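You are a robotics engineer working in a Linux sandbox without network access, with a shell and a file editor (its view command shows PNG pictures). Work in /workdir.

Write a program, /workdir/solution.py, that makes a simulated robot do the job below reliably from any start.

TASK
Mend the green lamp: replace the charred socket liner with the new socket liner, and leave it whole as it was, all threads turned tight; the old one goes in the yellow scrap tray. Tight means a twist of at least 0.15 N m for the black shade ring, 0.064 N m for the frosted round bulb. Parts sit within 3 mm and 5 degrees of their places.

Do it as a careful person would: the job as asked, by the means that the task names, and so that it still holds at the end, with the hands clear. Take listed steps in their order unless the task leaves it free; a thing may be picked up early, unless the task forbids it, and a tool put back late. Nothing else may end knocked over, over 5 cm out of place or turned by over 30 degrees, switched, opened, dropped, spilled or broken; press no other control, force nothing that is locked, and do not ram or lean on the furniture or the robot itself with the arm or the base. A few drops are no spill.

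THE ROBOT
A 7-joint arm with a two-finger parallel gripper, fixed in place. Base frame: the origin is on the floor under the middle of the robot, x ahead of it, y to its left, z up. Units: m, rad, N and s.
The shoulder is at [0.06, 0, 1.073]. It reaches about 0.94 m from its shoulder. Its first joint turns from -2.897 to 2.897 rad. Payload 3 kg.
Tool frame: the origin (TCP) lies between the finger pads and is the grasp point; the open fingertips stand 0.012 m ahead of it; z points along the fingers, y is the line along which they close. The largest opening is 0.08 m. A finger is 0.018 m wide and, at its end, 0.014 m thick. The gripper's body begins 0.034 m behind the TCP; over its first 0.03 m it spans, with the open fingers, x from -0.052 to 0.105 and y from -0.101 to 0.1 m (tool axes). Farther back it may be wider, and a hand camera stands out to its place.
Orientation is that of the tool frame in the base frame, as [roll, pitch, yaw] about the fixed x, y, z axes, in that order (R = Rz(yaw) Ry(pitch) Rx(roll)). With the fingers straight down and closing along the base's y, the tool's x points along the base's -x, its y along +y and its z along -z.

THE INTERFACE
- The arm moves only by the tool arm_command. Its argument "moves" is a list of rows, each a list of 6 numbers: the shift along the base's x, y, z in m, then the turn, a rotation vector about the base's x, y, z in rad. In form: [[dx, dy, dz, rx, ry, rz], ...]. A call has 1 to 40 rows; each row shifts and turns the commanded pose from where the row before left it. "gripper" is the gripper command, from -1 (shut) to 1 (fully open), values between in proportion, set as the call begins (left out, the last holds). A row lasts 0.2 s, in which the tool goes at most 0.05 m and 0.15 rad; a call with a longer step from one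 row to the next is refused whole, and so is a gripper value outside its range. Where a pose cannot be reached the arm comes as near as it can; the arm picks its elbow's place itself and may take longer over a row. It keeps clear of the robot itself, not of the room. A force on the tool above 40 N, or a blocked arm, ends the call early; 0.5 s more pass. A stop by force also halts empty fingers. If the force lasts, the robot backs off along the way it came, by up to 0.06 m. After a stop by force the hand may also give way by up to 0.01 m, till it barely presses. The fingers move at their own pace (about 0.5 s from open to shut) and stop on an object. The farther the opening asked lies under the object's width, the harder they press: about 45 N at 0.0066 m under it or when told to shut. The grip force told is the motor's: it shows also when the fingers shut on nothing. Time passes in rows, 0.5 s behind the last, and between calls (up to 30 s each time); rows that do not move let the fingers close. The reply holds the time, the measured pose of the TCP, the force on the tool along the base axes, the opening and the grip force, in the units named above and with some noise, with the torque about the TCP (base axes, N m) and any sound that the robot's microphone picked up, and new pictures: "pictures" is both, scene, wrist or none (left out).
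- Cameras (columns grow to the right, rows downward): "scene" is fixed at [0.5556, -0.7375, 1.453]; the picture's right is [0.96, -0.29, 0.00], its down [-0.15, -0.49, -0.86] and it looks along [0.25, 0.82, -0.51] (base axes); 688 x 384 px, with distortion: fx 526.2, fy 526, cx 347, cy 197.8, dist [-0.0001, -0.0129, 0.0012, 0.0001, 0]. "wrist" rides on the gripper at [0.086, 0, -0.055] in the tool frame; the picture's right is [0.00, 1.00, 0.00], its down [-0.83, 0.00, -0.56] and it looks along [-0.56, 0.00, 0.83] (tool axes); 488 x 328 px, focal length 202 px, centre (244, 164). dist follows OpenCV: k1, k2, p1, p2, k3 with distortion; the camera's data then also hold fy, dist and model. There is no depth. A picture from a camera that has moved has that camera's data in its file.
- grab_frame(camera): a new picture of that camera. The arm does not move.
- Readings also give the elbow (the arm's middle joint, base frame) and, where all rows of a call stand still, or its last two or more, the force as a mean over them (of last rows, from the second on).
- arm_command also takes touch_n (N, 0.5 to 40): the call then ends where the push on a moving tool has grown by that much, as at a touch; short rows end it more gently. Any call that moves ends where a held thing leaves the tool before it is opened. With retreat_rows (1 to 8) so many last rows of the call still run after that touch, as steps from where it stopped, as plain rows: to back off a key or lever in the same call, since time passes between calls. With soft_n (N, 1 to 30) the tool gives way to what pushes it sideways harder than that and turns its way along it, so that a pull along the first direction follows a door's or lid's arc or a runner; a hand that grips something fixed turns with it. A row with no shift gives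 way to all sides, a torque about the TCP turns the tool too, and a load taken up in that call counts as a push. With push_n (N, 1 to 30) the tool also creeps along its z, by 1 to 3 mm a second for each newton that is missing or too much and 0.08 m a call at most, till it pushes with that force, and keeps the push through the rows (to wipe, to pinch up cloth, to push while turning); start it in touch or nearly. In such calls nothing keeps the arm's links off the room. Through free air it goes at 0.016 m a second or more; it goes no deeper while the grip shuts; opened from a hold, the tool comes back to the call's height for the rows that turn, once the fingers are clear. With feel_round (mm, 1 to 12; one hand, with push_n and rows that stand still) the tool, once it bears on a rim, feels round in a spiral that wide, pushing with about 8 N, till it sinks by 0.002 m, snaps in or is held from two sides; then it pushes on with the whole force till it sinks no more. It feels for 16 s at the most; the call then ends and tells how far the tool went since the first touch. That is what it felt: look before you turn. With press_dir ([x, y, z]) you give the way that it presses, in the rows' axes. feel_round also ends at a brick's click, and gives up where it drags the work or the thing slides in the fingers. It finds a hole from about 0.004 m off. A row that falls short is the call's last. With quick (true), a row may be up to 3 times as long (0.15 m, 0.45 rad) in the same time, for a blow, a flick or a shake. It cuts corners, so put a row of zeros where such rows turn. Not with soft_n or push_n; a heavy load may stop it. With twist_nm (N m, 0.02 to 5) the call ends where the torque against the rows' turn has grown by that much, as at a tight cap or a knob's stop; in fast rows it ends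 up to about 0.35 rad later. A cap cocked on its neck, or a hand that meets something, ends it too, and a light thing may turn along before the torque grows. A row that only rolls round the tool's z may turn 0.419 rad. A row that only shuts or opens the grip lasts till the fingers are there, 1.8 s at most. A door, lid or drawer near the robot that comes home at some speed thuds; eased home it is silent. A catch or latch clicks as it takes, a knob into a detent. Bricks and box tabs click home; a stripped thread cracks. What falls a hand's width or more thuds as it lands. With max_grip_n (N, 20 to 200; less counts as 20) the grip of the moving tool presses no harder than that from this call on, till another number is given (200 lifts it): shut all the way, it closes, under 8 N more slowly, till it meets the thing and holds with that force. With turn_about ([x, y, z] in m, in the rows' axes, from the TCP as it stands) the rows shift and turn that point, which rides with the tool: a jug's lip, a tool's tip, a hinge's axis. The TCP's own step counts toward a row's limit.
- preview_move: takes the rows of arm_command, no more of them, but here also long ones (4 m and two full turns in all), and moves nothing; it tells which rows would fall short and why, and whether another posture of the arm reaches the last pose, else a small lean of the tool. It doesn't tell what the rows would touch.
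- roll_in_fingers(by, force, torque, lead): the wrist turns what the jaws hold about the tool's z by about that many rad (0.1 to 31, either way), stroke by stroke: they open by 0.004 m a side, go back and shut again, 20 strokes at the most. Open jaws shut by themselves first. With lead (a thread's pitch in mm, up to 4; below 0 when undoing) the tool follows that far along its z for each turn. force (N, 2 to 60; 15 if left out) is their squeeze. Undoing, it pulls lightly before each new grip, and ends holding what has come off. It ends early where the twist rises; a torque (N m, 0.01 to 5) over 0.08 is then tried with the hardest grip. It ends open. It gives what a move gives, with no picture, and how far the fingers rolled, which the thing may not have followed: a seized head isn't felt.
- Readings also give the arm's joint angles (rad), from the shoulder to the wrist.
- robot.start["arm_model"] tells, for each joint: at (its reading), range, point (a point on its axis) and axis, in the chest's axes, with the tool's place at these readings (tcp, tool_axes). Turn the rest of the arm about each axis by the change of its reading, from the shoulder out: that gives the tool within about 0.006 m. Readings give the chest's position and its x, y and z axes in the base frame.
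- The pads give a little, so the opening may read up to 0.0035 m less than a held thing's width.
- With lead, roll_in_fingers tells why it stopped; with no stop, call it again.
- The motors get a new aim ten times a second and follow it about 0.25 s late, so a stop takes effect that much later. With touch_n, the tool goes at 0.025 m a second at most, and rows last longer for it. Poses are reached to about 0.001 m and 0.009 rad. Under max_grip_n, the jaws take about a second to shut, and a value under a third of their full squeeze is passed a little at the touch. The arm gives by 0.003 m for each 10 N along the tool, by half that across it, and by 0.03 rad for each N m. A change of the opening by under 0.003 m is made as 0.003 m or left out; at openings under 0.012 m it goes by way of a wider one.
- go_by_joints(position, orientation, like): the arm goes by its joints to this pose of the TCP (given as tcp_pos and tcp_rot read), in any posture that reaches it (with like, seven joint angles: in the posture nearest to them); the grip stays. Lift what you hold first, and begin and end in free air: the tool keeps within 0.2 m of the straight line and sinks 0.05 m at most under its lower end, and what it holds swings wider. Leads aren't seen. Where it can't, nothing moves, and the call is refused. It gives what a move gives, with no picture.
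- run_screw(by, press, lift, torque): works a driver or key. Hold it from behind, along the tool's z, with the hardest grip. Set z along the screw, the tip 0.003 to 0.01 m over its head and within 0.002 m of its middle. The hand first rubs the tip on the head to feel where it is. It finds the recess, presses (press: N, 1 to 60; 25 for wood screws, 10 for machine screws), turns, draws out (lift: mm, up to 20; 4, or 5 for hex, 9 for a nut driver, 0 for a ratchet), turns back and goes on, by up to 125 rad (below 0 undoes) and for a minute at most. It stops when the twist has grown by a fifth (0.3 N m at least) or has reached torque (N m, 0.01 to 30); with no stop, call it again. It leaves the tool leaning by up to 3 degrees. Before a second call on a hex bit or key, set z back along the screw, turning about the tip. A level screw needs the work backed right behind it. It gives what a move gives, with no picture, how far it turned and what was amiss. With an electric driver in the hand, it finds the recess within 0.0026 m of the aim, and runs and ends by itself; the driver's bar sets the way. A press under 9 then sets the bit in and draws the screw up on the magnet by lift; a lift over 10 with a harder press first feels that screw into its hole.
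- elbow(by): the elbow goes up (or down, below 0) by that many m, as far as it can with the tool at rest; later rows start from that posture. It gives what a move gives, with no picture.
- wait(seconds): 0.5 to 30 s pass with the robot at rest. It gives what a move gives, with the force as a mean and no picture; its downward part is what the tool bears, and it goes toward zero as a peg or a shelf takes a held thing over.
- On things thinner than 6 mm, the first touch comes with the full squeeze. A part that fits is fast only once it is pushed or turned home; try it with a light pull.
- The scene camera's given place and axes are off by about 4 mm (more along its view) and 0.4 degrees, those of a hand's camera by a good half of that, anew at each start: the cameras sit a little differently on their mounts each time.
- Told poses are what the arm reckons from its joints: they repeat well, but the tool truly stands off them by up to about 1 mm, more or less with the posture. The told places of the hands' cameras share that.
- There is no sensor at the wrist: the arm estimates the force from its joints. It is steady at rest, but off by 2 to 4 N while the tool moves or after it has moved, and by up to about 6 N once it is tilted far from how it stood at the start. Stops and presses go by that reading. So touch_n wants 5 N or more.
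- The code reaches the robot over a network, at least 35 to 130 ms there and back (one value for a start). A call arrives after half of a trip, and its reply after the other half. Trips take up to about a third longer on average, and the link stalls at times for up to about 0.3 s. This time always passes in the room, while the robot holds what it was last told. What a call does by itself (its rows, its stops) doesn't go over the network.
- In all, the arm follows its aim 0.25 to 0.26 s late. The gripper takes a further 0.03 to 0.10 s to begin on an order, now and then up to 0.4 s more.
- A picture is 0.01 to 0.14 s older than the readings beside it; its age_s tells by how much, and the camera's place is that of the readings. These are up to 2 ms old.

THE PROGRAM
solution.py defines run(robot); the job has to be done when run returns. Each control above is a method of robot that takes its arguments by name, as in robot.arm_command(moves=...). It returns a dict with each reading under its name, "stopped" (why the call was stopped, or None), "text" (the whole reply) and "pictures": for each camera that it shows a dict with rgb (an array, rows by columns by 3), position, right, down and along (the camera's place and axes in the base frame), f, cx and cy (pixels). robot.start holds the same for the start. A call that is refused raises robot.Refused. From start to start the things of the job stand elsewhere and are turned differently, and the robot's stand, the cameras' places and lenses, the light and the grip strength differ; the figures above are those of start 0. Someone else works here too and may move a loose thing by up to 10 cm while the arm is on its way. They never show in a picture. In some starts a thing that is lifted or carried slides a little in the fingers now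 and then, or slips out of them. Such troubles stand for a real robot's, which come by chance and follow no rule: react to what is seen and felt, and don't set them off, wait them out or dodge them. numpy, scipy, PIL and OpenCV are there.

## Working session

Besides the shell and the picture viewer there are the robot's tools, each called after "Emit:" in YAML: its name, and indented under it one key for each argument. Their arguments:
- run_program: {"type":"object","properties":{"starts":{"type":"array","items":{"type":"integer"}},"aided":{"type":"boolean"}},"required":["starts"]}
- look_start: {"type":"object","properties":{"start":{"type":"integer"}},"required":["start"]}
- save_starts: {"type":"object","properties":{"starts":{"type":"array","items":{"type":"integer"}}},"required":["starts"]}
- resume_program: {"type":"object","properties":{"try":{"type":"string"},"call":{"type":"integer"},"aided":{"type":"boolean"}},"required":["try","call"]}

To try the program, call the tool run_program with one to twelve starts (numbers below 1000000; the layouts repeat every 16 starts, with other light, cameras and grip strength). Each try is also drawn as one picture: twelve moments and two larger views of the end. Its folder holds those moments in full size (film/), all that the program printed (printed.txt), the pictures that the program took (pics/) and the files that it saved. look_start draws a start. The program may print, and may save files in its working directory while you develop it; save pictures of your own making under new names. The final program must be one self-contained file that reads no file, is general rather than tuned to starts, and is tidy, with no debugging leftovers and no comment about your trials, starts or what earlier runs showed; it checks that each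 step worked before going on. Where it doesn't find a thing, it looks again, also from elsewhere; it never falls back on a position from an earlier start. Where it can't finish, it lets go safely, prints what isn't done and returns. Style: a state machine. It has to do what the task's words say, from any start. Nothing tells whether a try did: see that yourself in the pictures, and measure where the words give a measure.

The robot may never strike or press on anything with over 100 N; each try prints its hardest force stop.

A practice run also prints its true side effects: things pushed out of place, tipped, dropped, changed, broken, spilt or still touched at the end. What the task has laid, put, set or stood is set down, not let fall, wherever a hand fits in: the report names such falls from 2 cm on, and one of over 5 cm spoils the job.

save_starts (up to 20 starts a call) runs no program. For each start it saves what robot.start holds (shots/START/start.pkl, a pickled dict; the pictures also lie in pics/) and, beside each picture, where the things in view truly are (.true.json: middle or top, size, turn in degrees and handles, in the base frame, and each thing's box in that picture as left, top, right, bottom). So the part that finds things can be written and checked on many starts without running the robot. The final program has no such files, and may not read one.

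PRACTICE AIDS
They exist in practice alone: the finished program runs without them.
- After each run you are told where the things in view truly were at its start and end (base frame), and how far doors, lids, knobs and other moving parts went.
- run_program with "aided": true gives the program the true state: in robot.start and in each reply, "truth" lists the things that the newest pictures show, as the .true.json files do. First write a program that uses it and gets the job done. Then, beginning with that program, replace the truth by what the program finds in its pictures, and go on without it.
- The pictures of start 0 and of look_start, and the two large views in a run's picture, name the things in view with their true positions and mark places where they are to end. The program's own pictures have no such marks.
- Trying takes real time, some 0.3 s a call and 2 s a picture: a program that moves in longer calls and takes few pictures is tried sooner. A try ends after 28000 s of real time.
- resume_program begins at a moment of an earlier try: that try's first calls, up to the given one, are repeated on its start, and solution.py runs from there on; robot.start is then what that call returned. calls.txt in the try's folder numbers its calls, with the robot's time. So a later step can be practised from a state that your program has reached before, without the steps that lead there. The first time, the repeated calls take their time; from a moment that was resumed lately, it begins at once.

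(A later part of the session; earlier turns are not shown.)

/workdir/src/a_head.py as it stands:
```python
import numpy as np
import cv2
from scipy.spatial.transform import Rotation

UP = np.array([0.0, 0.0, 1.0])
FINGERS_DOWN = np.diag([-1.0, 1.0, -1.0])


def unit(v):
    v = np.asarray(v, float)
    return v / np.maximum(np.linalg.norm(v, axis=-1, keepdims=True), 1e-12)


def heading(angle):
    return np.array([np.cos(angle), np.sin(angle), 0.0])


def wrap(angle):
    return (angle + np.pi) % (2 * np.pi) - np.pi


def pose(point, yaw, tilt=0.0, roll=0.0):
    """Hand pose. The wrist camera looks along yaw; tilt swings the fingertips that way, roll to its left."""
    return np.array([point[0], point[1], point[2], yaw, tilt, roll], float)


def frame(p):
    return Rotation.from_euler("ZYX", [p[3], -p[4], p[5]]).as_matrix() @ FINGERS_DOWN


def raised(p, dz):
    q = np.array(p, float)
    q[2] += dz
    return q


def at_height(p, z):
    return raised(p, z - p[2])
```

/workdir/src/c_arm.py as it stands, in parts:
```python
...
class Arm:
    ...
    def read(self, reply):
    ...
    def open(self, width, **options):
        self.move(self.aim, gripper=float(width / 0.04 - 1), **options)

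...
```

```bash
cd /workdir && cat dev/t1.py && cat dev/vis.py dev/tile.py
```

```text
import pickle
U = np.array([1, -1, 0]) / 2 ** .5; V = np.array([1, 1, 0]) / 2 ** .5
def run(robot):
    arm = Arm(robot); T = {}; n = [0]
    _read = arm.read
    def read(r):
        _read(r)
        for t in r.get('truth') or []:
            if 'centre' in t and 'size' in t: T[t['name']] = t
        if r.get('stopped') or 'heard' in r['text']:
            print('   t=%.0f' % r['time'], np.round(arm.at, 4), r['gripper_width'], r['ft_force'], (r['stopped'] or '')[:90], [l for l in r['text'].split('\n') if l.startswith(('heard', 'fingers'))])
    arm.read = read; read(robot.start)
    def tr(k):
        return [t for nme, t in T.items() if k in nme][0]
    def P(k): return np.array(tr(k)['centre'])
    def snap(tag, k=None):
        r = robot.grab_frame(camera='wrist'); n[0] += 1
        for t in r.get('truth') or []:
            if 'centre' in t and 'size' in t: T[t['name']] = t
        pickle.dump({'pic': r['pictures']['wrist'], 'truth': dict(T), 'at': arm.at, 'w': arm.width, 'tag': tag}, open('%02d_%s.pkl' % (n[0], tag), 'wb'))
        if k: print('%-12s t=%.0f w=%.4f' % (tag, r['time'], arm.width), k, P(k), 'rel', np.round((P(k) - arm.at[:3]) * 1000).astype(int), 'yaw', tr(k)['yaw'], 'tilt', tr(k)['tilt'])
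    L = P('dome') * [1, 1, 0]
    def at(u, v, z): return L + u * U + v * V + z * UP
    def over(k, z): return P(k) * [1, 1, 0] + z * UP
    Y = np.pi / 4; B = arm.bearing(L)
    def need_tilt(ps):
        for t in np.arange(0, 0.65, 0.03):
            if all(arm.slack(pose(p, arm.bearing(p), t)) > 0.002 for p in ps): return t
        return 0.6
    arm.go(pose(at(-0.03, -0.12, 1.05), Y)); snap('over', 'new')
    for y in (B - 1.5, B + 0.3, B + 2.4):
        arm.go(pose(at(0, 0, 0.965), arm.aim[3])); arm.go(pose(at(0, 0, 0.965), y)); snap('cal', 'dome')
    arm.go(pose(at(0, 0, 0.965), B)); arm.go(pose(at(0, 0, 0.98), B, 0.45)); snap('calt')
    liner = P('new'); lu, lv = (liner - L) @ U, (liner - L) @ V
    dome_spot = at(-0.17, max(0.135, lv + 0.1), 0.838)
    tilt = need_tilt([dome_spot, dome_spot + 0.09 * UP, at(0, 0, 1.0)]); print('dome tilt', tilt)
    arm.go(pose(over('dome', 0.965), B, tilt), gripper=0.4); snap('dome_hover', 'dome')
    arm.go(pose(over('dome', 0.925), B, tilt)); snap('dome_at', 'dome'); arm.shut(200); snap('dome_grip', 'dome')
    arm.go(at_height(arm.aim, 0.996), step=0.02); snap('dome_up', 'dome')
    mid = at(-0.13, 0.04, 0.996)
    arm.go(pose(mid, arm.bearing(mid), tilt), pose(dome_spot + 0.06 * UP, arm.bearing(dome_spot), tilt), pose(dome_spot + 0.015 * UP, arm.bearing(dome_spot), tilt)); snap('dome_there', 'dome')
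    arm.lower(0.825); dome_pose = arm.aim.copy(); arm.open(0.056); arm.go(raised(arm.aim, 0.045)); snap('dome_left', 'dome')
    arm.go(pose(at(-0.1, 0.05, 0.95), B, tilt), pose(at(0, 0, 0.935), B)); snap('bulb_hover', 'bulb')
    arm.go(pose(at(0, 0, 0.935), B + 2.4)); snap('bulb_hover2', 'bulb'); arm.go(pose(at(0, 0, 0.935), B - 1.5)); snap('bulb_hover3', 'bulb')
    arm.go(pose(over('bulb', 0.877), B - 1.5), gripper=0.6); snap('bulb_at', 'bulb')
    print(arm.roll(by=-25, force=15, lead=-2.8)); snap('bulb_free', 'bulb')
    arm.go(at_height(arm.aim, 0.912), step=0.02); snap('bulb_up', 'bulb')
    Y2 = Y + np.pi / 2
    arm.go(pose(arm.aim, arm.aim[3])); arm.go(pose(arm.aim, Y2)); snap('bulb_turned', 'bulb')
    lean = 0.0 if arm.slack(pose(at(.115, -.025, 0.8), Y2)) > 0.001 else -0.03
    blk = at(.115, -.025, 0) - lean * -0.054 * V * -1 * 0
    arm.go(pose(blk + 0.912 * UP, Y2, 0, lean), pose(blk + 0.835 * UP, Y2, 0, lean)); snap('bulb_there', 'bulb')
    arm.go(pose(blk + 0.835 * UP + (blk - P('bulb')) * [1, 1, 0] + lean * 0.038 * V, Y2, 0, lean))
    arm.lower(0.795); arm.open(0.062); snap('bulb_down', 'bulb'); arm.go(at_height(arm.aim, 0.87)); snap('bulb_left', 'bulb')
    arm.go(pose(at(0, 0, 0.89), Y)); snap('unit_hover', 'shade')
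    arm.go(pose(over('shade', 0.845), Y), gripper=0.5); arm.lower(0.825); arm.go(raised(arm.aim, 0.0015)); snap('unit_at', 'shade')
    arm.shut(200); snap('unit_grip', 'shade')
    arm.move(raised(arm.aim, 0.012), step=0.003); arm.go(at_height(arm.aim, 0.88), step=0.02); snap('unit_up', 'shade')
    liner = P('new'); best = None
    for u in np.arange(-0.3, -0.13, 0.005):
        for v in np.arange(-0.05, 0.03, 0.005):
            q = at(u, v, 0.782); c = min(np.linalg.norm((q - liner)[:2]) - 0.08, np.linalg.norm((q - dome_spot)[:2]) - 0.135, np.hypot(u, v) - 0.125, arm.slack(pose(q, Y)))
            if best is None or c > best[0]: best = (c, q)
    unit_spot = best[1]; print('unit spot', best)
    arm.go(pose(at_height(unit_spot, 0.88), Y), pose(at_height(unit_spot, 0.81), Y)); snap('unit_there', 'shade')
    arm.lower(0.77); arm.open(0.06); arm.go(at_height(arm.aim, 0.87)); snap('unit_left', 'shade')
    arm.go(pose(at(0, 0, 0.88), Y)); snap('old_hover', 'charred')
    arm.go(pose(over('charred', 0.829), Y)); arm.shut(20); snap('old_grip', 'charred')
    arm.go(at_height(arm.aim, 0.875), step=0.015); snap('old_up', 'charred')
    tray = [np.array(t['centre']) for k, t in T.items() if 'tray' in k]
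    tray = (tray[0] * [1, 1, 0] if tray else at(0.218, -0.01, 0)) - 0.008 * V
    roll = 0
    while arm.slack(pose(tray + 0.78 * UP, Y2, 0, roll)) < 0.002: roll -= 0.02
    print('tray roll', roll)
    arm.go(pose(arm.aim, Y2)); arm.go(pose(tray + 0.875 * UP, Y2, 0, roll), pose(tray + 0.80 * UP, Y2, 0, roll)); snap('old_there', 'charred')
    arm.lower(0.765); arm.open(0.045); arm.go(at_height(arm.aim, 0.88)); snap('old_left', 'charred')
    arm.go(pose(at(0, 0, 0.885), Y)); snap('core', 'new')
    for k in range(2):
        arm.go(pose(over('new', 0.875), Y), gripper=0.3); snap('new_hover', 'new')
    arm.go(pose(over('new', 0.82), Y)); snap('new_hover2', 'new')
    arm.go(pose(over('new', 0.775), Y)); snap('new_at', 'new'); arm.shut(20); snap('new_grip', 'new')
    arm.go(at_height(arm.aim, 0.875), step=0.02); snap('new_up', 'new')
    arm.go(pose(over('base', 0.875), Y)); snap('new_there', 'new')
    arm.go(pose(arm.aim[:3] + (P('base') - P('new')) * [1, 1, 0], Y))
    arm.lower(0.815); arm.open(0.05); arm.go(at_height(arm.aim, 0.88)); snap('new_left', 'new')
    arm.go(pose(over('shade', 0.87), Y), gripper=0.5); snap('unit2_hover', 'shade')
    arm.go(pose(over('shade', 0.792), Y)); arm.lower(0.77); arm.go(raised(arm.aim, 0.0015)); arm.shut(200); snap('unit2_grip', 'shade')
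    arm.go(at_height(arm.aim, 0.885), step=0.02); snap('unit2_up', 'shade')
    arm.go(pose(over('base', 0.885), Y)); snap('unit2_there', 'shade')
    arm.go(pose(arm.aim[:3] + (P('base') - P('shade')) * [1, 1, 0], Y))
    arm.lower(0.82); arm.heard = ''
    arm.move(at_height(arm.aim, arm.aim[2] - 0.025), step=0.003, touch_n=26, rest=0); snap('unit2_in', 'shade')
    arm.open(0.06); arm.aim = arm.at.copy(); arm.go(pose(over('shade', 0.836), Y + 0.3)); arm.shut(200)
    for k in range(2):
        y0 = arm.at[3]; arm.move(pose(arm.aim, y0 - 0.7), turn=0.06, twist_nm=0.3, rest=0); snap('ring', 'shell'); print('ring turned', arm.at[3] - y0, tr('ring')['yaw'], tr('base')['yaw'])
    arm.open(0.06); arm.go(at_height(arm.aim, 0.89)); snap('unit2_left', 'shade')
    arm.go(pose(blk + 0.88 * UP, Y2, 0, lean)); snap('bulb2_hover', 'bulb')
    arm.go(pose(over('bulb', 0.804), Y2, 0, lean)); arm.shut(25); snap('bulb2_grip', 'bulb')
    arm.go(at_height(arm.aim, 0.91), step=0.02); snap('bulb2_up', 'bulb')
    arm.go(pose(over('shade', 0.91), Y2)); snap('bulb2_there', 'bulb')
    arm.go(pose(arm.aim[:3] + (P('shade') - P('bulb')) * [1, 1, 0], Y2))
    arm.lower(0.87); snap('bulb2_in', 'bulb'); print('base', P('base'), tr('base')['yaw'])
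    print(arm.roll(by=20, force=15, torque=0.08, lead=2.8)); snap('bulb2_rolled', 'bulb'); print('base', P('base'), tr('base')['yaw'])
    arm.go(pose(over('bulb', 0.8765), B + 0.8)); arm.shut(30)
    for tw in (0.1, 0.15, 0.15):
        y0 = arm.at[3]; arm.move(pose(arm.aim, y0 - 0.5), turn=0.03, twist_nm=tw, rest=0); snap('bulbtw', 'bulb'); print('bulb turned', tw, arm.at[3] - y0, P('base'), tr('base')['yaw'])
    arm.open(0.062); arm.go(at_height(arm.aim, 0.94)); arm.go(pose(arm.aim, B)); snap('bulb2_left', 'bulb')
    arm.go(pose(at(-0.1, 0.05, 0.95), B, tilt), raised(dome_pose, 0.045), gripper=0.4); snap('dome2_hover', 'dome')
    arm.go(pose(over('dome', 0.838), dome_pose[3], tilt)); arm.shut(200); snap('dome2_grip', 'dome')
    arm.go(raised(arm.aim, 0.06), step=0.02); snap('dome2_up', 'dome')
    arm.go(pose(mid, arm.bearing(mid), tilt), pose(over('shade', 0.996), B, tilt)); snap('dome2_there', 'dome')
    arm.go(pose(arm.aim[:3] + (P('shade') - P('dome')) * [1, 1, 0], B, tilt)); arm.go(at_height(arm.aim, 0.94)); snap('dome2_low', 'dome')
    arm.lower(0.915); arm.open(0.056); arm.go(at_height(arm.aim, 0.975)); snap('end', 'dome')
    arm.go(pose(at(0, -0.1, 0.96), Y, 0.4)); snap('end2', 'dome')
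import numpy as np, cv2, pickle, sys
U = np.array([1, -1, 0]) / 2 ** .5; V = np.array([1, 1, 0]) / 2 ** .5; Z = np.array([0, 0, 1.])
L = np.array([0.6362, 0.2968, 0])
def at(u, v, z): return L + u * U + v * V + z * Z
def load(f):
    d = pickle.load(open(f, 'rb')); return d['pic']
def proj(p, P):
    d = np.asarray(P) - p['position']; z = d @ p['along']
    return np.stack([p['cx'] + p['f'] * (d @ p['right']) / z, p['cy'] + p['f'] * (d @ p['down']) / z], -1)
def hit(p, u, v, z):
    r = p['along'] + p['right'] * (u - p['cx']) / p['f'] + p['down'] * (v - p['cy']) / p['f']
    return p['position'] + r * (z - p['position'][2]) / r[2]
def ortho(p, c, half, res, A=U, B=V, grid=0.01, gain=1.5):
    g = np.arange(-half, half + 1e-9, res)
    P = np.asarray(c) + g[None, :, None] * A - g[:, None, None] * B
    uv = proj(p, P).astype(np.float32) - 0.5
    im = cv2.remap(np.ascontiguousarray(p['rgb'][:, :, ::-1]), uv[..., 0], uv[..., 1], cv2.INTER_CUBIC)
    im = cv2.convertScaleAbs(im, alpha=gain)
    if grid:
        n = int(half / grid)
        for i in range(-n, n + 1):
            for j in range(-n, n + 1):
                cv2.circle(im, (int(round((half + i * grid) / res)), int(round((half + j * grid) / res))), 2 if i or j else 4, (0, 0, 255), -1 if i or j else 1)
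    return im
import sys, cv2, numpy as np
out=sys.argv[1]; cols=int(sys.argv[2]); sc=float(sys.argv[3]); fs=sys.argv[4:]
ims=[]
for f in fs:
    im=cv2.imread(f); im=cv2.resize(im,None,fx=sc,fy=sc,interpolation=cv2.INTER_CUBIC if sc>1 else cv2.INTER_AREA)
    cv2.putText(im,f.split('/')[-1][:-4],(3,14),0,0.5,(0,0,255),1); ims.append(im)
H=max(i.shape[0] for i in ims);W=max(i.shape[1] for i in ims)
ims=[cv2.copyMakeBorder(i,0,H-i.shape[0],0,W-i.shape[1],0) for i in ims]
while len(ims)%cols: ims.append(ims[0]*0)
cv2.imwrite(out,np.vstack([np.hstack(ims[i:i+cols]) for i in range(0,len(ims),cols)]))
```

```bash
cd /workdir && sed -i "s/(tag, r\['time'\], arm.width)/(tag, arm.reply['time'], arm.width)/" dev/t1.py && cat src/a_head.py src/c_arm.py dev/t1.py > solution.py && python -c "import ast;ast.parse(open('solution.py').read())" && grep -n "def snap" -A6 dev/t1.py
```

```text
17:    def snap(tag, k=None):
18-        r = robot.grab_frame(camera='wrist'); n[0] += 1
19-        for t in r.get('truth') or []:
20-            if 'centre' in t and 'size' in t: T[t['name']] = t
21-        pickle.dump({'pic': r['pictures']['wrist'], 'truth': dict(T), 'at': arm.at, 'w': arm.width, 'tag': tag}, open('%02d_%s.pkl' % (n[0], tag), 'wb'))
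22-        if k: print('%-12s t=%.0f w=%.4f' % (tag, arm.reply['time'], arm.width), k, P(k), 'rel', np.round((P(k) - arm.at[:3]) * 1000).astype(int), 'yaw', tr(k)['yaw'], 'tilt', tr(k)['tilt'])
23-    L = P('dome') * [1, 1, 0]
```

Emit:
run_program:
  starts: [12,1]
  aided: true

```text
start 12: the program crashed; ended at 131 s after 65 calls; force stops 0; side effects: none; picture: runs/020_start12/film.png
truly, at the start (base frame, m): new socket liner middle [0.559, 0.532, 0.768], turned -70.0 degrees; green enamel shade middle [0.742, 0.403, 0.831], turned -45.0 degrees; opal lamp dome middle [0.742, 0.403, 0.886], turned -45.0 degrees; yellow scrap tray top [0.89, 0.242, 0.755], turned 45.0 degrees
truly, at the end (base frame, m): new socket liner middle [0.559, 0.532, 0.768], turned -70.0 degrees; green enamel shade middle [0.742, 0.403, 0.832], turned -45.0 degrees; opal lamp dome middle [0.72, 0.621, 0.798], turned -32.0 degrees; brass socket shell middle [0.742, 0.403, 0.826], turned -45.0 degrees; black shade ring middle [0.742, 0.403, 0.828], turned -45.0 degrees; frosted round bulb middle [0.805, 0.305, 0.789], turned 147.0 degrees; charred socket liner middle [0.742, 0.403, 0.822], turned -44.0 degrees; yellow scrap tray top [0.89, 0.242, 0.755], turned 45.0 degrees; green lamp base middle [0.742, 0.403, 0.795], turned -45.0 degrees; lamp repair board middle [0.788, 0.463, 0.754], turned -45.0 degrees; brown lamp plug middle [0.887, 0.389, 0.758], turned 45.0 degrees; brown lamp cord middle [0.932, 0.371, 0.754]; yellow scrap tray middle [0.89, 0.242, 0.762], turned -45.0 degrees
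-17] yaw -124.0 tilt 0
bulb_up      t=105 w=0.0429 bulb [0.743 0.403 0.895] rel [ -1  -1 -17] yaw -124.0 tilt 0
bulb_turned  t=108 w=0.0429 bulb [0.743 0.404 0.895] rel [ -1   0 -17] yaw 147.0 tilt 1
bulb_there   t=110 w=0.0429 bulb [0.805 0.305 0.818] rel [  0   0 -16] yaw 147.0 tilt 2
   t=113 [ 8.0500e-01  3.0280e-01  8.0520e-01  2.3566e+00 -2.0000e-03 -2.7600e-02] 0.0429 [-0.1, -0.2, 0.3] stopped in row 8: the force on the tool changed by as much as was asked; the commanded pos []
   t=114 [ 0.8053  0.3026  0.8052  2.3566 -0.003  -0.0276] 0.0429 [0.1, 0.8, -0.2] stopped in row 3: the force on the tool changed by as much as was asked; the commanded pos []
bulb_down    t=115 w=0.0622 bulb [0.805 0.305 0.789] rel [  0   2 -16] yaw 147.0 tilt 0
bulb_left    t=117 w=0.0622 bulb [0.805 0.305 0.789] rel [ -1   2 -81] yaw 147.0 tilt 0
unit_hover   t=121 w=0.0622 shade [0.742 0.403 0.831] rel [  0   1 -60] yaw -45.0 tilt 0
   t=124 [ 0.742   0.4027  0.8341  0.7876 -0.002  -0.0016] 0.0588 [-0.7, -1.2, 1.5] stopped in row 5: the force on the tool changed by as much as was asked; the commanded pos []
   t=125 [ 0.7421  0.4027  0.8341  0.7876 -0.002  -0.0016] 0.0588 [-2.4, 0.2, 1.7] stopped in row 2: the force on the tool changed by as much as was asked; the commanded pos []
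unit_at      t=126 w=0.0588 shade [0.742 0.403 0.831] rel [ 0  0 -4] yaw -45.0 tilt 0
unit_grip    t=128 w=0.0492 shade [0.742 0.403 0.831] rel [ 0  0 -4] yaw -45.0 tilt 0
   t=130 [ 7.419e-01  4.028e-01  8.467e-01  7.876e-01 -0.000e+00  4.000e-04] 0.0492 [-0.6, 2.8, -1.3]  ['heard: pop']
   t=131 [ 7.416e-01  4.031e-01  8.801e-01  7.876e-01  2.000e-03 -6.000e-04] 0.0 [1.2, 0.5, -1.3] stopped in row 3: the held thing left the tool; the commanded pose is now the measured one []
Traceback (most recent call last):
  File "solution.py", line 232, in run
    arm.move(raised(arm.aim, 0.012), step=0.003); arm.go(at_height(arm.aim, 0.88), step=0.02); snap('unit_up', 'shade')
                                                  ~~~~~~^^^^^^^^^^^^^^^^^^^^^^^^^^^^^^^^^^^^^
  File "solution.py", line 125, in go
    raise Setback("a move was stopped: " + self.stopped)
<run_path>.Setback: a move was stopped: stopped in row 3: the held thing left the tool; the commanded pose is now the measured one

start 1: the program ran to its end; ended at 314 s after 183 calls; force stops 0; side effects: none; picture: runs/020_start1/film.png
truly, at the start (base frame, m): new socket liner middle [0.553, 0.484, 0.768], turned -175.0 degrees; green enamel shade middle [0.601, 0.332, 0.831], turned -45.0 degrees; opal lamp dome middle [0.601, 0.332, 0.886], turned -45.0 degrees; yellow scrap tray top [0.748, 0.171, 0.755], turned 45.0 degrees; green lamp base middle [0.601, 0.332, 0.795], turned -45.0 degrees; lamp repair board middle [0.647, 0.392, 0.754], turned -45.0 degrees
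truly, at the end (base frame, m): green enamel shade middle [0.601, 0.332, 0.831], turned -53.0 degrees; opal lamp dome middle [0.601, 0.332, 0.886], turned -43.0 degrees; charred socket liner middle [0.74, 0.162, 0.772], turned 44.0 degrees; yellow scrap tray top [0.744, 0.167, 0.755], turned 45.0 degrees; green lamp base middle [0.601, 0.332, 0.795], turned -47.0 degrees; lamp repair board middle [0.647, 0.392, 0.754], turned -45.0 degrees; brown lamp plug middle [0.746, 0.318, 0.758], turned 45.0 degrees; yellow scrap tray middle [0.744, 0.167, 0.762], turned -45.0 degrees; brown lamp cord middle [0.792, 0.3, 0.754]
 pos []
bulb2_in     t=223 w=0.0429 bulb [0.601 0.332 0.868] rel [  0  -1 -16] yaw 153.0 tilt 0
base [0.601 0.332 0.795] -45.0
   t=283 [ 0.6006  0.3322  0.8769  0.3686  0.007  -0.0106] 0.0651 [0.4, 0.9, 0.9] the twist at the wrist rose to the torque asked for ['fingers rolled: 15.289']
the twist at the wrist rose to the torque asked for
bulb2_rolled t=283 w=0.0651 bulb [0.601 0.332 0.861] rel [  0   0 -16] yaw -21.0 tilt 0
base [0.601 0.332 0.795] -47.0
   t=289 [ 0.601   0.3328  0.8764  1.2676 -0.004  -0.0016] 0.0433 [-0.3, 0.5, 1.6] stopped in row 4: the torque grew by the amount asked; the commanded pose is now the measu []
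bulbtw       t=289 w=0.0433 bulb [0.601 0.332 0.861] rel [  0  -1 -15] yaw -26.0 tilt 0
bulb turned 0.1 -0.0820000000000003 [0.601 0.332 0.795] -47.0
   t=290 [ 0.601   0.3328  0.8764  1.2326 -0.003  -0.0016] 0.0433 [-0.2, 1.5, 0.9] stopped in row 3: the torque grew by the amount asked; the commanded pose is now the measu []
bulbtw       t=290 w=0.0433 bulb [0.601 0.332 0.861] rel [  0  -1 -15] yaw -28.0 tilt 0
bulb turned 0.15 -0.0349999999999997 [0.601 0.332 0.795] -47.0
   t=292 [ 0.601   0.3327  0.8764  1.1836 -0.005  -0.0016] 0.0433 [-1.7, 1.8, 1.4] stopped in row 4: the torque grew by the amount asked; the commanded pose is now the measu []
bulbtw       t=292 w=0.0433 bulb [0.601 0.332 0.861] rel [  0  -1 -15] yaw -30.0 tilt 0
bulb turned 0.15 -0.04900000000000038 [0.601 0.332 0.795] -47.0
bulb2_left   t=296 w=0.0625 bulb [0.601 0.332 0.861] rel [  0  -1 -78] yaw -30.0 tilt 0
dome2_hover  t=298 w=0.0563 dome [0.604 0.575 0.798] rel [  1   0 -82] yaw -29.0 tilt 0
dome2_grip   t=301 w=0.0227 dome [0.604 0.575 0.799] rel [  0   0 -39] yaw -29.0 tilt 0
dome2_up     t=302 w=0.0227 dome [0.604 0.574 0.859] rel [ -1  -1 -39] yaw -29.0 tilt 0
dome2_there  t=305 w=0.0227 dome [0.601 0.331 0.956] rel [ -1   0 -40] yaw -43.0 tilt 0
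dome2_low    t=307 w=0.0227 dome [0.601 0.333 0.9  ] rel [ -1   1 -40] yaw -43.0 tilt 0
   t=309 [ 0.6022  0.3329  0.9253  0.5536  0.003  -0.0016] 0.0227 [0.2, 0.6, 1.5] stopped in row 5: the force on the tool changed by as much as was asked; the commanded pos []
   t=310 [ 0.6019  0.3321  0.9255  0.5536  0.003  -0.0016] 0.0224 [-1.2, 0.5, 2.8] stopped in row 3: the force on the tool changed by as much as was asked; the commanded pos []
end          t=312 w=0.0554 dome [0.601 0.332 0.886] rel [  0   0 -89] yaw -43.0 tilt 0
end2         t=314 w=0.0554 dome [0.601 0.332 0.886] rel [ 70  71 -74] yaw -43.0 tilt 0
```

```bash
cd /workdir && cut -c1-170 runs/020_start12/printed.txt | head -40; echo; cut -c1-190 runs/020_start1/printed.txt | head -75
```

```text
over         t=2 w=0.0799 new [0.559 0.532 0.768] rel [ -77  193 -282] yaw -70.0 tilt 0
cal          t=6 w=0.0799 dome [0.742 0.403 0.886] rel [  0   0 -80] yaw -45.0 tilt 0
cal          t=9 w=0.0799 dome [0.742 0.403 0.886] rel [ -1   0 -80] yaw -45.0 tilt 0
cal          t=12 w=0.0799 dome [0.742 0.403 0.886] rel [  0   0 -80] yaw -45.0 tilt 0
dome tilt 0.6
dome_hover   t=17 w=0.0559 dome [0.742 0.403 0.886] rel [  0   0 -79] yaw -45.0 tilt 0
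dome_at      t=18 w=0.0559 dome [0.742 0.403 0.886] rel [  0   0 -40] yaw -45.0 tilt 0
dome_grip    t=19 w=0.0226 dome [0.743 0.403 0.886] rel [  1   0 -40] yaw -45.0 tilt 0
dome_up      t=21 w=0.0226 dome [0.744 0.404 0.958] rel [  2   1 -39] yaw -44.0 tilt 3
dome_there   t=24 w=0.0226 dome [0.719 0.62  0.815] rel [  2   1 -39] yaw -32.0 tilt 3
dome_left    t=29 w=0.0566 dome [0.72  0.621 0.798] rel [  3   3 -72] yaw -32.0 tilt 0
bulb_hover   t=32 w=0.0566 bulb [0.742 0.403 0.861] rel [  0   0 -74] yaw -45.0 tilt 0
bulb_hover2  t=34 w=0.0566 bulb [0.742 0.403 0.861] rel [  1   0 -74] yaw -45.0 tilt 0
bulb_hover3  t=36 w=0.0566 bulb [0.742 0.403 0.861] rel [  1   0 -73] yaw -45.0 tilt 0
bulb_at      t=38 w=0.0644 bulb [0.742 0.403 0.861] rel [  1   0 -16] yaw -45.0 tilt 0
   t=104 [ 0.7437  0.4039  0.8911  3.9166 -0.005   0.0086] 0.0429 [-0.8, 1.6, 1.3] it has come off its thread and is still held ['fingers rolled: -17.453']
it has come off its thread and is still held
bulb_free    t=104 w=0.0429 bulb [0.743 0.403 0.874] rel [ -1  -1 -17] yaw -124.0 tilt 0
bulb_up      t=105 w=0.0429 bulb [0.743 0.403 0.895] rel [ -1  -1 -17] yaw -124.0 tilt 0
bulb_turned  t=108 w=0.0429 bulb [0.743 0.404 0.895] rel [ -1   0 -17] yaw 147.0 tilt 1
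bulb_there   t=110 w=0.0429 bulb [0.805 0.305 0.818] rel [  0   0 -16] yaw 147.0 tilt 2
   t=113 [ 8.0500e-01  3.0280e-01  8.0520e-01  2.3566e+00 -2.0000e-03 -2.7600e-02] 0.0429 [-0.1, -0.2, 0.3] stopped in row 8: the force on the tool changed by as much as 
   t=114 [ 0.8053  0.3026  0.8052  2.3566 -0.003  -0.0276] 0.0429 [0.1, 0.8, -0.2] stopped in row 3: the force on the tool changed by as much as was asked; the commanded 
bulb_down    t=115 w=0.0622 bulb [0.805 0.305 0.789] rel [  0   2 -16] yaw 147.0 tilt 0
bulb_left    t=117 w=0.0622 bulb [0.805 0.305 0.789] rel [ -1   2 -81] yaw 147.0 tilt 0
unit_hover   t=121 w=0.0622 shade [0.742 0.403 0.831] rel [  0   1 -60] yaw -45.0 tilt 0
   t=124 [ 0.742   0.4027  0.8341  0.7876 -0.002  -0.0016] 0.0588 [-0.7, -1.2, 1.5] stopped in row 5: the force on the tool changed by as much as was asked; the commanded
   t=125 [ 0.7421  0.4027  0.8341  0.7876 -0.002  -0.0016] 0.0588 [-2.4, 0.2, 1.7] stopped in row 2: the force on the tool changed by as much as was asked; the commanded 
unit_at      t=126 w=0.0588 shade [0.742 0.403 0.831] rel [ 0  0 -4] yaw -45.0 tilt 0
unit_grip    t=128 w=0.0492 shade [0.742 0.403 0.831] rel [ 0  0 -4] yaw -45.0 tilt 0
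   t=130 [ 7.419e-01  4.028e-01  8.467e-01  7.876e-01 -0.000e+00  4.000e-04] 0.0492 [-0.6, 2.8, -1.3]  ['heard: pop']
   t=131 [ 7.416e-01  4.031e-01  8.801e-01  7.876e-01  2.000e-03 -6.000e-04] 0.0 [1.2, 0.5, -1.3] stopped in row 3: the held thing left the tool; the commanded pose is no
Traceback (most recent call last):
  File "solution.py", line 232, in run
    arm.move(raised(arm.aim, 0.012), step=0.003); arm.go(at_height(arm.aim, 0.88), step=0.02); snap('unit_up', 'shade')
                                                  ~~~~~~^^^^^^^^^^^^^^^^^^^^^^^^^^^^^^^^^^^^^

over         t=2 w=0.0801 new [0.553 0.484 0.768] rel [  58  215 -282] yaw -175.0 tilt 0
cal          t=6 w=0.0801 dome [0.601 0.332 0.886] rel [  0   0 -78] yaw -45.0 tilt 0
cal          t=9 w=0.0801 dome [0.601 0.332 0.886] rel [  0   0 -78] yaw -45.0 tilt 0
cal          t=12 w=0.0801 dome [0.601 0.332 0.886] rel [  0   0 -79] yaw -45.0 tilt 0
dome tilt 0.0
dome_hover   t=17 w=0.0561 dome [0.601 0.332 0.886] rel [  0   0 -79] yaw -45.0 tilt 0
dome_at      t=18 w=0.0561 dome [0.601 0.332 0.886] rel [  0   0 -39] yaw -45.0 tilt 0
dome_grip    t=20 w=0.0224 dome [0.601 0.332 0.886] rel [  0   0 -39] yaw -45.0 tilt 0
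dome_up      t=21 w=0.0224 dome [0.601 0.332 0.959] rel [  0   0 -37] yaw -44.0 tilt 0
dome_there   t=24 w=0.0224 dome [0.604 0.575 0.816] rel [  0   0 -37] yaw -28.0 tilt 0
   t=26 [ 0.6038  0.5751  0.8359  0.8156 -0.      0.0016] 0.0224 [-1.2, 0.4, 3.3] stopped in row 6: the force on the tool changed by as much as was asked; the commanded pos []
   t=27 [ 0.6036  0.575   0.8359  0.8156 -0.001   0.0016] 0.0224 [-1.1, 0.4, 3.2] stopped in row 3: the force on the tool changed by as much as was asked; the commanded pos []
dome_left    t=30 w=0.0563 dome [0.604 0.575 0.798] rel [  0   0 -83] yaw -29.0 tilt 0
bulb_hover   t=32 w=0.0563 bulb [0.601 0.332 0.861] rel [  0   0 -74] yaw -45.0 tilt 0
bulb_hover2  t=34 w=0.0563 bulb [0.601 0.332 0.861] rel [  0   0 -73] yaw -45.0 tilt 0
bulb_hover3  t=37 w=0.0563 bulb [0.601 0.332 0.861] rel [  0   0 -73] yaw -45.0 tilt 0
bulb_at      t=38 w=0.0645 bulb [0.601 0.332 0.861] rel [  0   0 -15] yaw -45.0 tilt 0
   t=103 [6.0070e-01 3.3290e-01 8.8910e-01 4.4646e+00 2.0000e-03 5.6000e-03] 0.0433 [-1.0, 0.8, 1.6] it has come off its thread and is still held ['fingers rolled: -17.977']
it has come off its thread and is still held
bulb_free    t=103 w=0.0433 bulb [0.601 0.333 0.874] rel [  0   0 -15] yaw -94.0 tilt 0
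bulb_up      t=104 w=0.0429 bulb [0.601 0.333 0.897] rel [  0   0 -15] yaw -86.0 tilt 0
bulb_turned  t=108 w=0.0429 bulb [0.6   0.334 0.897] rel [ -1   1 -15] yaw 153.0 tilt 0
bulb_there   t=110 w=0.0429 bulb [0.665 0.233 0.82 ] rel [  0   0 -15] yaw 153.0 tilt 0
   t=113 [6.6470e-01 2.3280e-01 8.0390e-01 2.3616e+00 2.0000e-03 6.0000e-04] 0.0429 [0.0, 2.2, 3.3] stopped in row 8: the force on the tool changed by as much as was asked; the commanded pos
   t=114 [6.6470e-01 2.3270e-01 8.0390e-01 2.3616e+00 2.0000e-03 1.6000e-03] 0.0429 [0.3, 1.0, 3.0] stopped in row 2: the force on the tool changed by as much as was asked; the commanded pos
bulb_down    t=115 w=0.0620 bulb [0.664 0.234 0.789] rel [ -1   1 -15] yaw 153.0 tilt 0
bulb_left    t=116 w=0.0620 bulb [0.664 0.234 0.789] rel [  0   2 -81] yaw 153.0 tilt 0
unit_hover   t=120 w=0.0620 shade [0.601 0.332 0.831] rel [  0   0 -58] yaw -45.0 tilt 0
   t=123 [ 0.6002  0.332   0.8327  0.7866 -0.      0.0016] 0.059 [0.7, 0.2, 3.0] stopped in row 5: the force on the tool changed by as much as was asked; the commanded pos []
   t=124 [ 0.6002  0.332   0.8327  0.7866 -0.      0.0016] 0.059 [0.0, -0.1, 4.1] stopped in row 2: the force on the tool changed by as much as was asked; the commanded pos []
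unit_at      t=125 w=0.0590 shade [0.601 0.332 0.831] rel [ 1  0 -3] yaw -45.0 tilt 0
unit_grip    t=126 w=0.0493 shade [0.601 0.332 0.831] rel [ 0  0 -3] yaw -45.0 tilt 0
   t=128 [ 0.6006  0.3314  0.8459  0.7856 -0.      0.0026] 0.0493 [-0.5, 1.1, -0.1]  ['heard: pop']
unit_up      t=129 w=0.0493 shade [0.601 0.332 0.877] rel [ 0  0 -3] yaw -45.0 tilt 0
unit spot (np.float64(0.12102014023961478), array([0.35351263, 0.5087767 , 0.782     ]))
unit_there   t=133 w=0.0493 shade [0.354 0.509 0.807] rel [ 0  0 -3] yaw -45.0 tilt 0
   t=136 [ 3.548e-01  5.092e-01  7.795e-01  7.836e-01 -0.000e+00  6.000e-04] 0.0493 [-1.3, -0.5, 2.8] stopped in row 9: the force on the tool changed by as much as was asked; the commanded p
   t=136 [ 0.3547  0.509   0.7795  0.7836 -0.     -0.0016] 0.0493 [-0.9, -1.4, 3.1] stopped in row 2: the force on the tool changed by as much as was asked; the commanded pos []
unit_left    t=139 w=0.0603 shade [0.355 0.51  0.777] rel [  0   1 -93] yaw -45.0 tilt 0
old_hover    t=142 w=0.0603 charred [0.601 0.332 0.822] rel [ -1  -1 -58] yaw -45.0 tilt 0
old_grip     t=145 w=0.0286 charred [0.601 0.332 0.823] rel [ 0  0 -6] yaw -45.0 tilt 1
old_up       t=146 w=0.0286 charred [0.601 0.332 0.869] rel [-1 -1 -6] yaw -45.0 tilt 1
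tray roll 0
old_there    t=151 w=0.0286 charred [0.744 0.166 0.794] rel [ 1  0 -6] yaw 45.0 tilt 0
   t=153 [ 7.4390e-01  1.6570e-01  7.7820e-01  2.3486e+00 -2.0000e-03  1.6000e-03] 0.0286 [-0.9, 0.6, 2.4] stopped in row 7: the force on the tool changed by as much as was asked; the comman
   t=154 [ 7.4380e-01  1.6570e-01  7.7810e-01  2.3486e+00 -2.0000e-03  1.6000e-03] 0.0286 [-1.4, 0.5, 2.4] stopped in row 3: the force on the tool changed by as much as was asked; the comman
old_left     t=157 w=0.0444 charred [0.74  0.162 0.772] rel [  -3   -4 -108] yaw 44.0 tilt 0
core         t=160 w=0.0444 new [0.553 0.484 0.768] rel [ -48  152 -117] yaw -175.0 tilt 0
new_hover    t=162 w=0.0515 new [0.553 0.484 0.768] rel [   0   -1 -107] yaw -175.0 tilt 0
new_hover    t=163 w=0.0515 new [0.553 0.484 0.768] rel [  -1    0 -107] yaw -175.0 tilt 0
new_hover2   t=164 w=0.0515 new [0.553 0.484 0.768] rel [  0  -1 -52] yaw -175.0 tilt 0
new_at       t=166 w=0.0515 new [0.553 0.484 0.768] rel [-1  0 -7] yaw -175.0 tilt 0
new_grip     t=167 w=0.0275 new [0.553 0.483 0.769] rel [-1 -1 -6] yaw -177.0 tilt 0
new_up       t=169 w=0.0275 new [0.553 0.484 0.869] rel [ 0  0 -6] yaw -177.0 tilt 0
new_there    t=171 w=0.0275 new [0.601 0.331 0.869] rel [-1 -1 -6] yaw -177.0 tilt 0
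   t=175 [ 6.011e-01  3.333e-01  8.289e-01  7.816e-01  2.000e-03 -6.000e-04] 0.0277 [-0.4, 0.5, 2.8] stopped in row 12: the force on the tool changed by as much as was asked; the commanded p
   t=176 [0.6011 0.3332 0.8289 0.7816 0.002  0.0016] 0.0279 [-0.4, 0.0, 3.2] stopped in row 2: the force on the tool changed by as much as was asked; the commanded pos []
new_left     t=178 w=0.0499 new [0.601 0.333 0.822] rel [  0   0 -58] yaw -177.0 tilt 0
unit2_hover  t=181 w=0.0598 shade [0.355 0.51  0.777] rel [  0  -1 -92] yaw -45.0 tilt 0
   t=184 [0.3554 0.5107 0.7789 0.7836 0.002  0.0016] 0.0598 [0.5, 0.3, 2.8] stopped in row 5: the force on the tool changed by as much as was asked; the commanded pos []
   t=185 [0.3552 0.5109 0.7789 0.7836 0.002  0.0016] 0.0598 [0.0, -0.8, 4.9] stopped in row 2: the force on the tool changed by as much as was asked; the commanded pos []
unit2_grip   t=187 w=0.0493 shade [0.355 0.51  0.777] rel [-1 -1 -3] yaw -45.0 tilt 0
unit2_up     t=189 w=0.0493 shade [0.355 0.509 0.881] rel [-1 -1 -3] yaw -45.0 tilt 0
unit2_there  t=192 w=0.0493 shade [0.601 0.331 0.881] rel [-1 -1 -3] yaw -45.0 tilt 0
   t=196 [0.602  0.3336 0.8352 0.7836 0.002  0.0016] 0.0493 [-0.9, 0.7, 2.7] stopped in row 13: the force on the tool changed by as much as was asked; the commanded po []
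   t=197 [0.6021 0.3337 0.8352 0.7836 0.002  0.0016] 0.0493 [-0.8, 0.8, 2.4] stopped in row 3: the force on the tool changed by as much as was asked; the commanded pos []
   t=199 [ 6.022e-01  3.334e-01  8.330e-01  7.816e-01  7.000e-03 -6.000e-04] 0.0493 [-0.6, 1.0, 2.9] stopped in row 7: the force on the tool changed by as much as was asked; the commanded po
unit2_in     t=199 w=0.0493 shade [0.601 0.332 0.831] rel [-1 -1 -2] yaw -45.0 tilt 0
   t=205 [0.6004 0.3316 0.8353 0.8586 0.003  0.0036] 0.048 [1.1, 1.1, 1.2] stopped in row 5: the torque grew by the amount asked; the commanded pose is now the measu []
ring         t=205 w=0.0480 shell [0.601 0.332 0.825] rel [  1   0 -10] yaw -49.0 tilt 0
ring turned -0.2290000000000001 -57.0 -45.0
   t=206 [0.6004 0.3316 0.8353 0.8046 0.002  0.0056] 0.048 [-0.5, 0.7, 2.8] stopped in row 3: the torque grew by the amount asked; the commanded pose is now the measu []
ring         t=206 w=0.0480 shell [0.601 0.332 0.825] rel [  1   0 -10] yaw -51.0 tilt 0
ring turned -0.05400000000000016 -60.0 -45.0
unit2_left   t=209 w=0.0598 shade [0.601 0.332 0.831] rel [  0   0 -59] yaw -51.0 tilt 0
```

View /workdir/runs/020_start1/film.png

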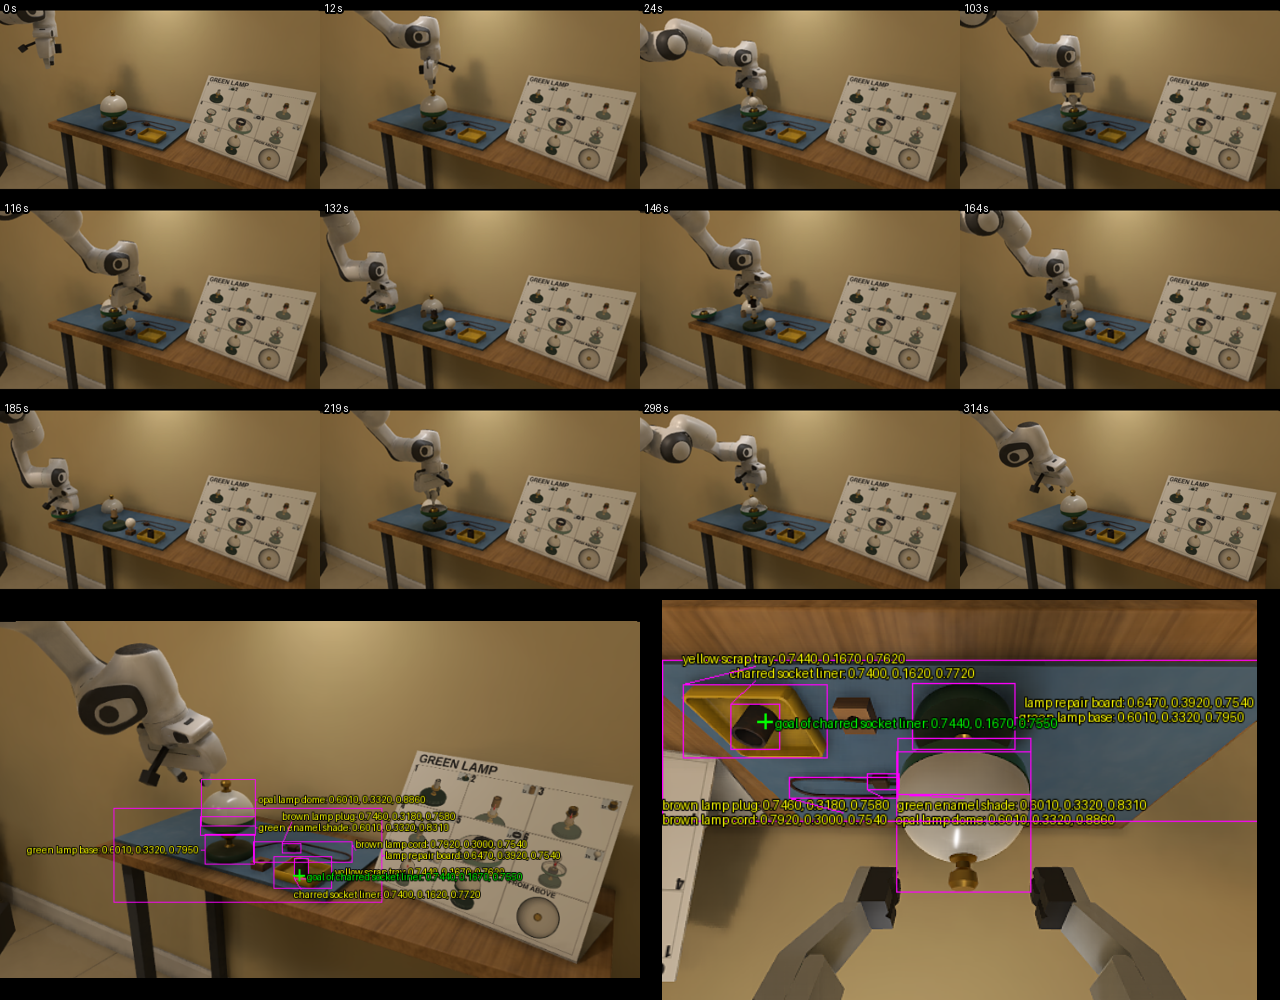

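View /workdir/runs/020_start12/film.png

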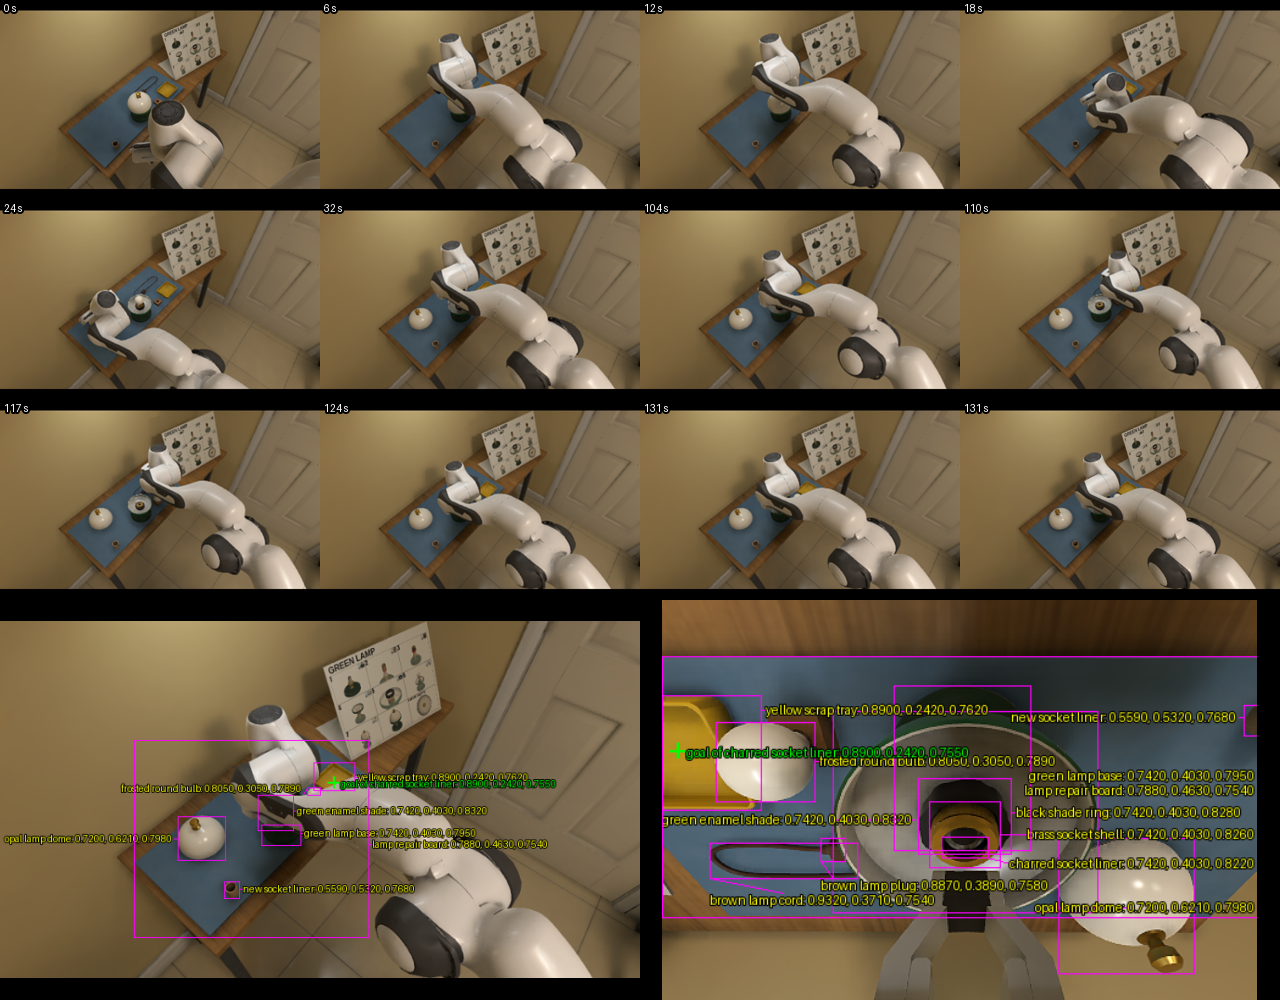

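```bash
cd /workdir; tail -8 runs/020_start12/calls.txt | cut -c1-400; ls runs/020_start1 | tr '\n' ' '
```

```text
58 124.1 s arm_command
59 125.2 s arm_command
60 126.2 s arm_command
61 126.2 s grab_frame
62 128.0 s arm_command
63 128.0 s grab_frame
64 129.8 s arm_command
65 131.0 s arm_command
01_over.pkl 02_cal.pkl 03_cal.pkl 04_cal.pkl 05_calt.pkl 06_dome_hover.pkl 07_dome_at.pkl 08_dome_grip.pkl 09_dome_up.pkl 10_dome_there.pkl 11_dome_left.pkl 12_bulb_hover.pkl 13_bulb_hover2.pkl 14_bulb_hover3.pkl 15_bulb_at.pkl 16_bulb_free.pkl 17_bulb_up.pkl 18_bulb_turned.pkl 19_bulb_there.pkl 20_bulb_down.pkl 21_bulb_left.pkl 22_unit_hover.pkl 23_unit_at.pkl 24_unit_grip.pkl 25_unit_up.pkl 26_unit_there.pkl 27_unit_left.pkl 28_old_hover.pkl 29_old_grip.pkl 30_old_up.pkl 31_old_there.pkl 32_old_left.pkl 33_core.pkl 34_new_hover.pkl 35_new_hover.pkl 36_new_hover2.pkl 37_new_at.pkl 38_new_grip.pkl 39_new_up.pkl 40_new_there.pkl 41_new_left.pkl 42_unit2_hover.pkl 43_unit2_grip.pkl 44_unit2_up.pkl 45_unit2_there.pkl 46_unit2_in.pkl 47_ring.pkl 48_ring.pkl 49_unit2_left.pkl 50_bulb2_hover.pkl 51_bulb2_grip.pkl 52_bulb2_up.pkl 53_bulb2_there.pkl 54_bulb2_in.pkl 55_bulb2_rolled.pkl 56_bulbtw.pkl 57_bulbtw.pkl 58_bulbtw.pkl 59_bulb2_left.pkl 60_dome2_hover.pkl 61_dome2_grip.pkl 62_dome2_up.pkl 63_dome2_there.pkl 64_dome2_low.pkl 65_end.pkl 66_end2.pkl calls.txt film film.png pics printed.txt solution.py 
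```

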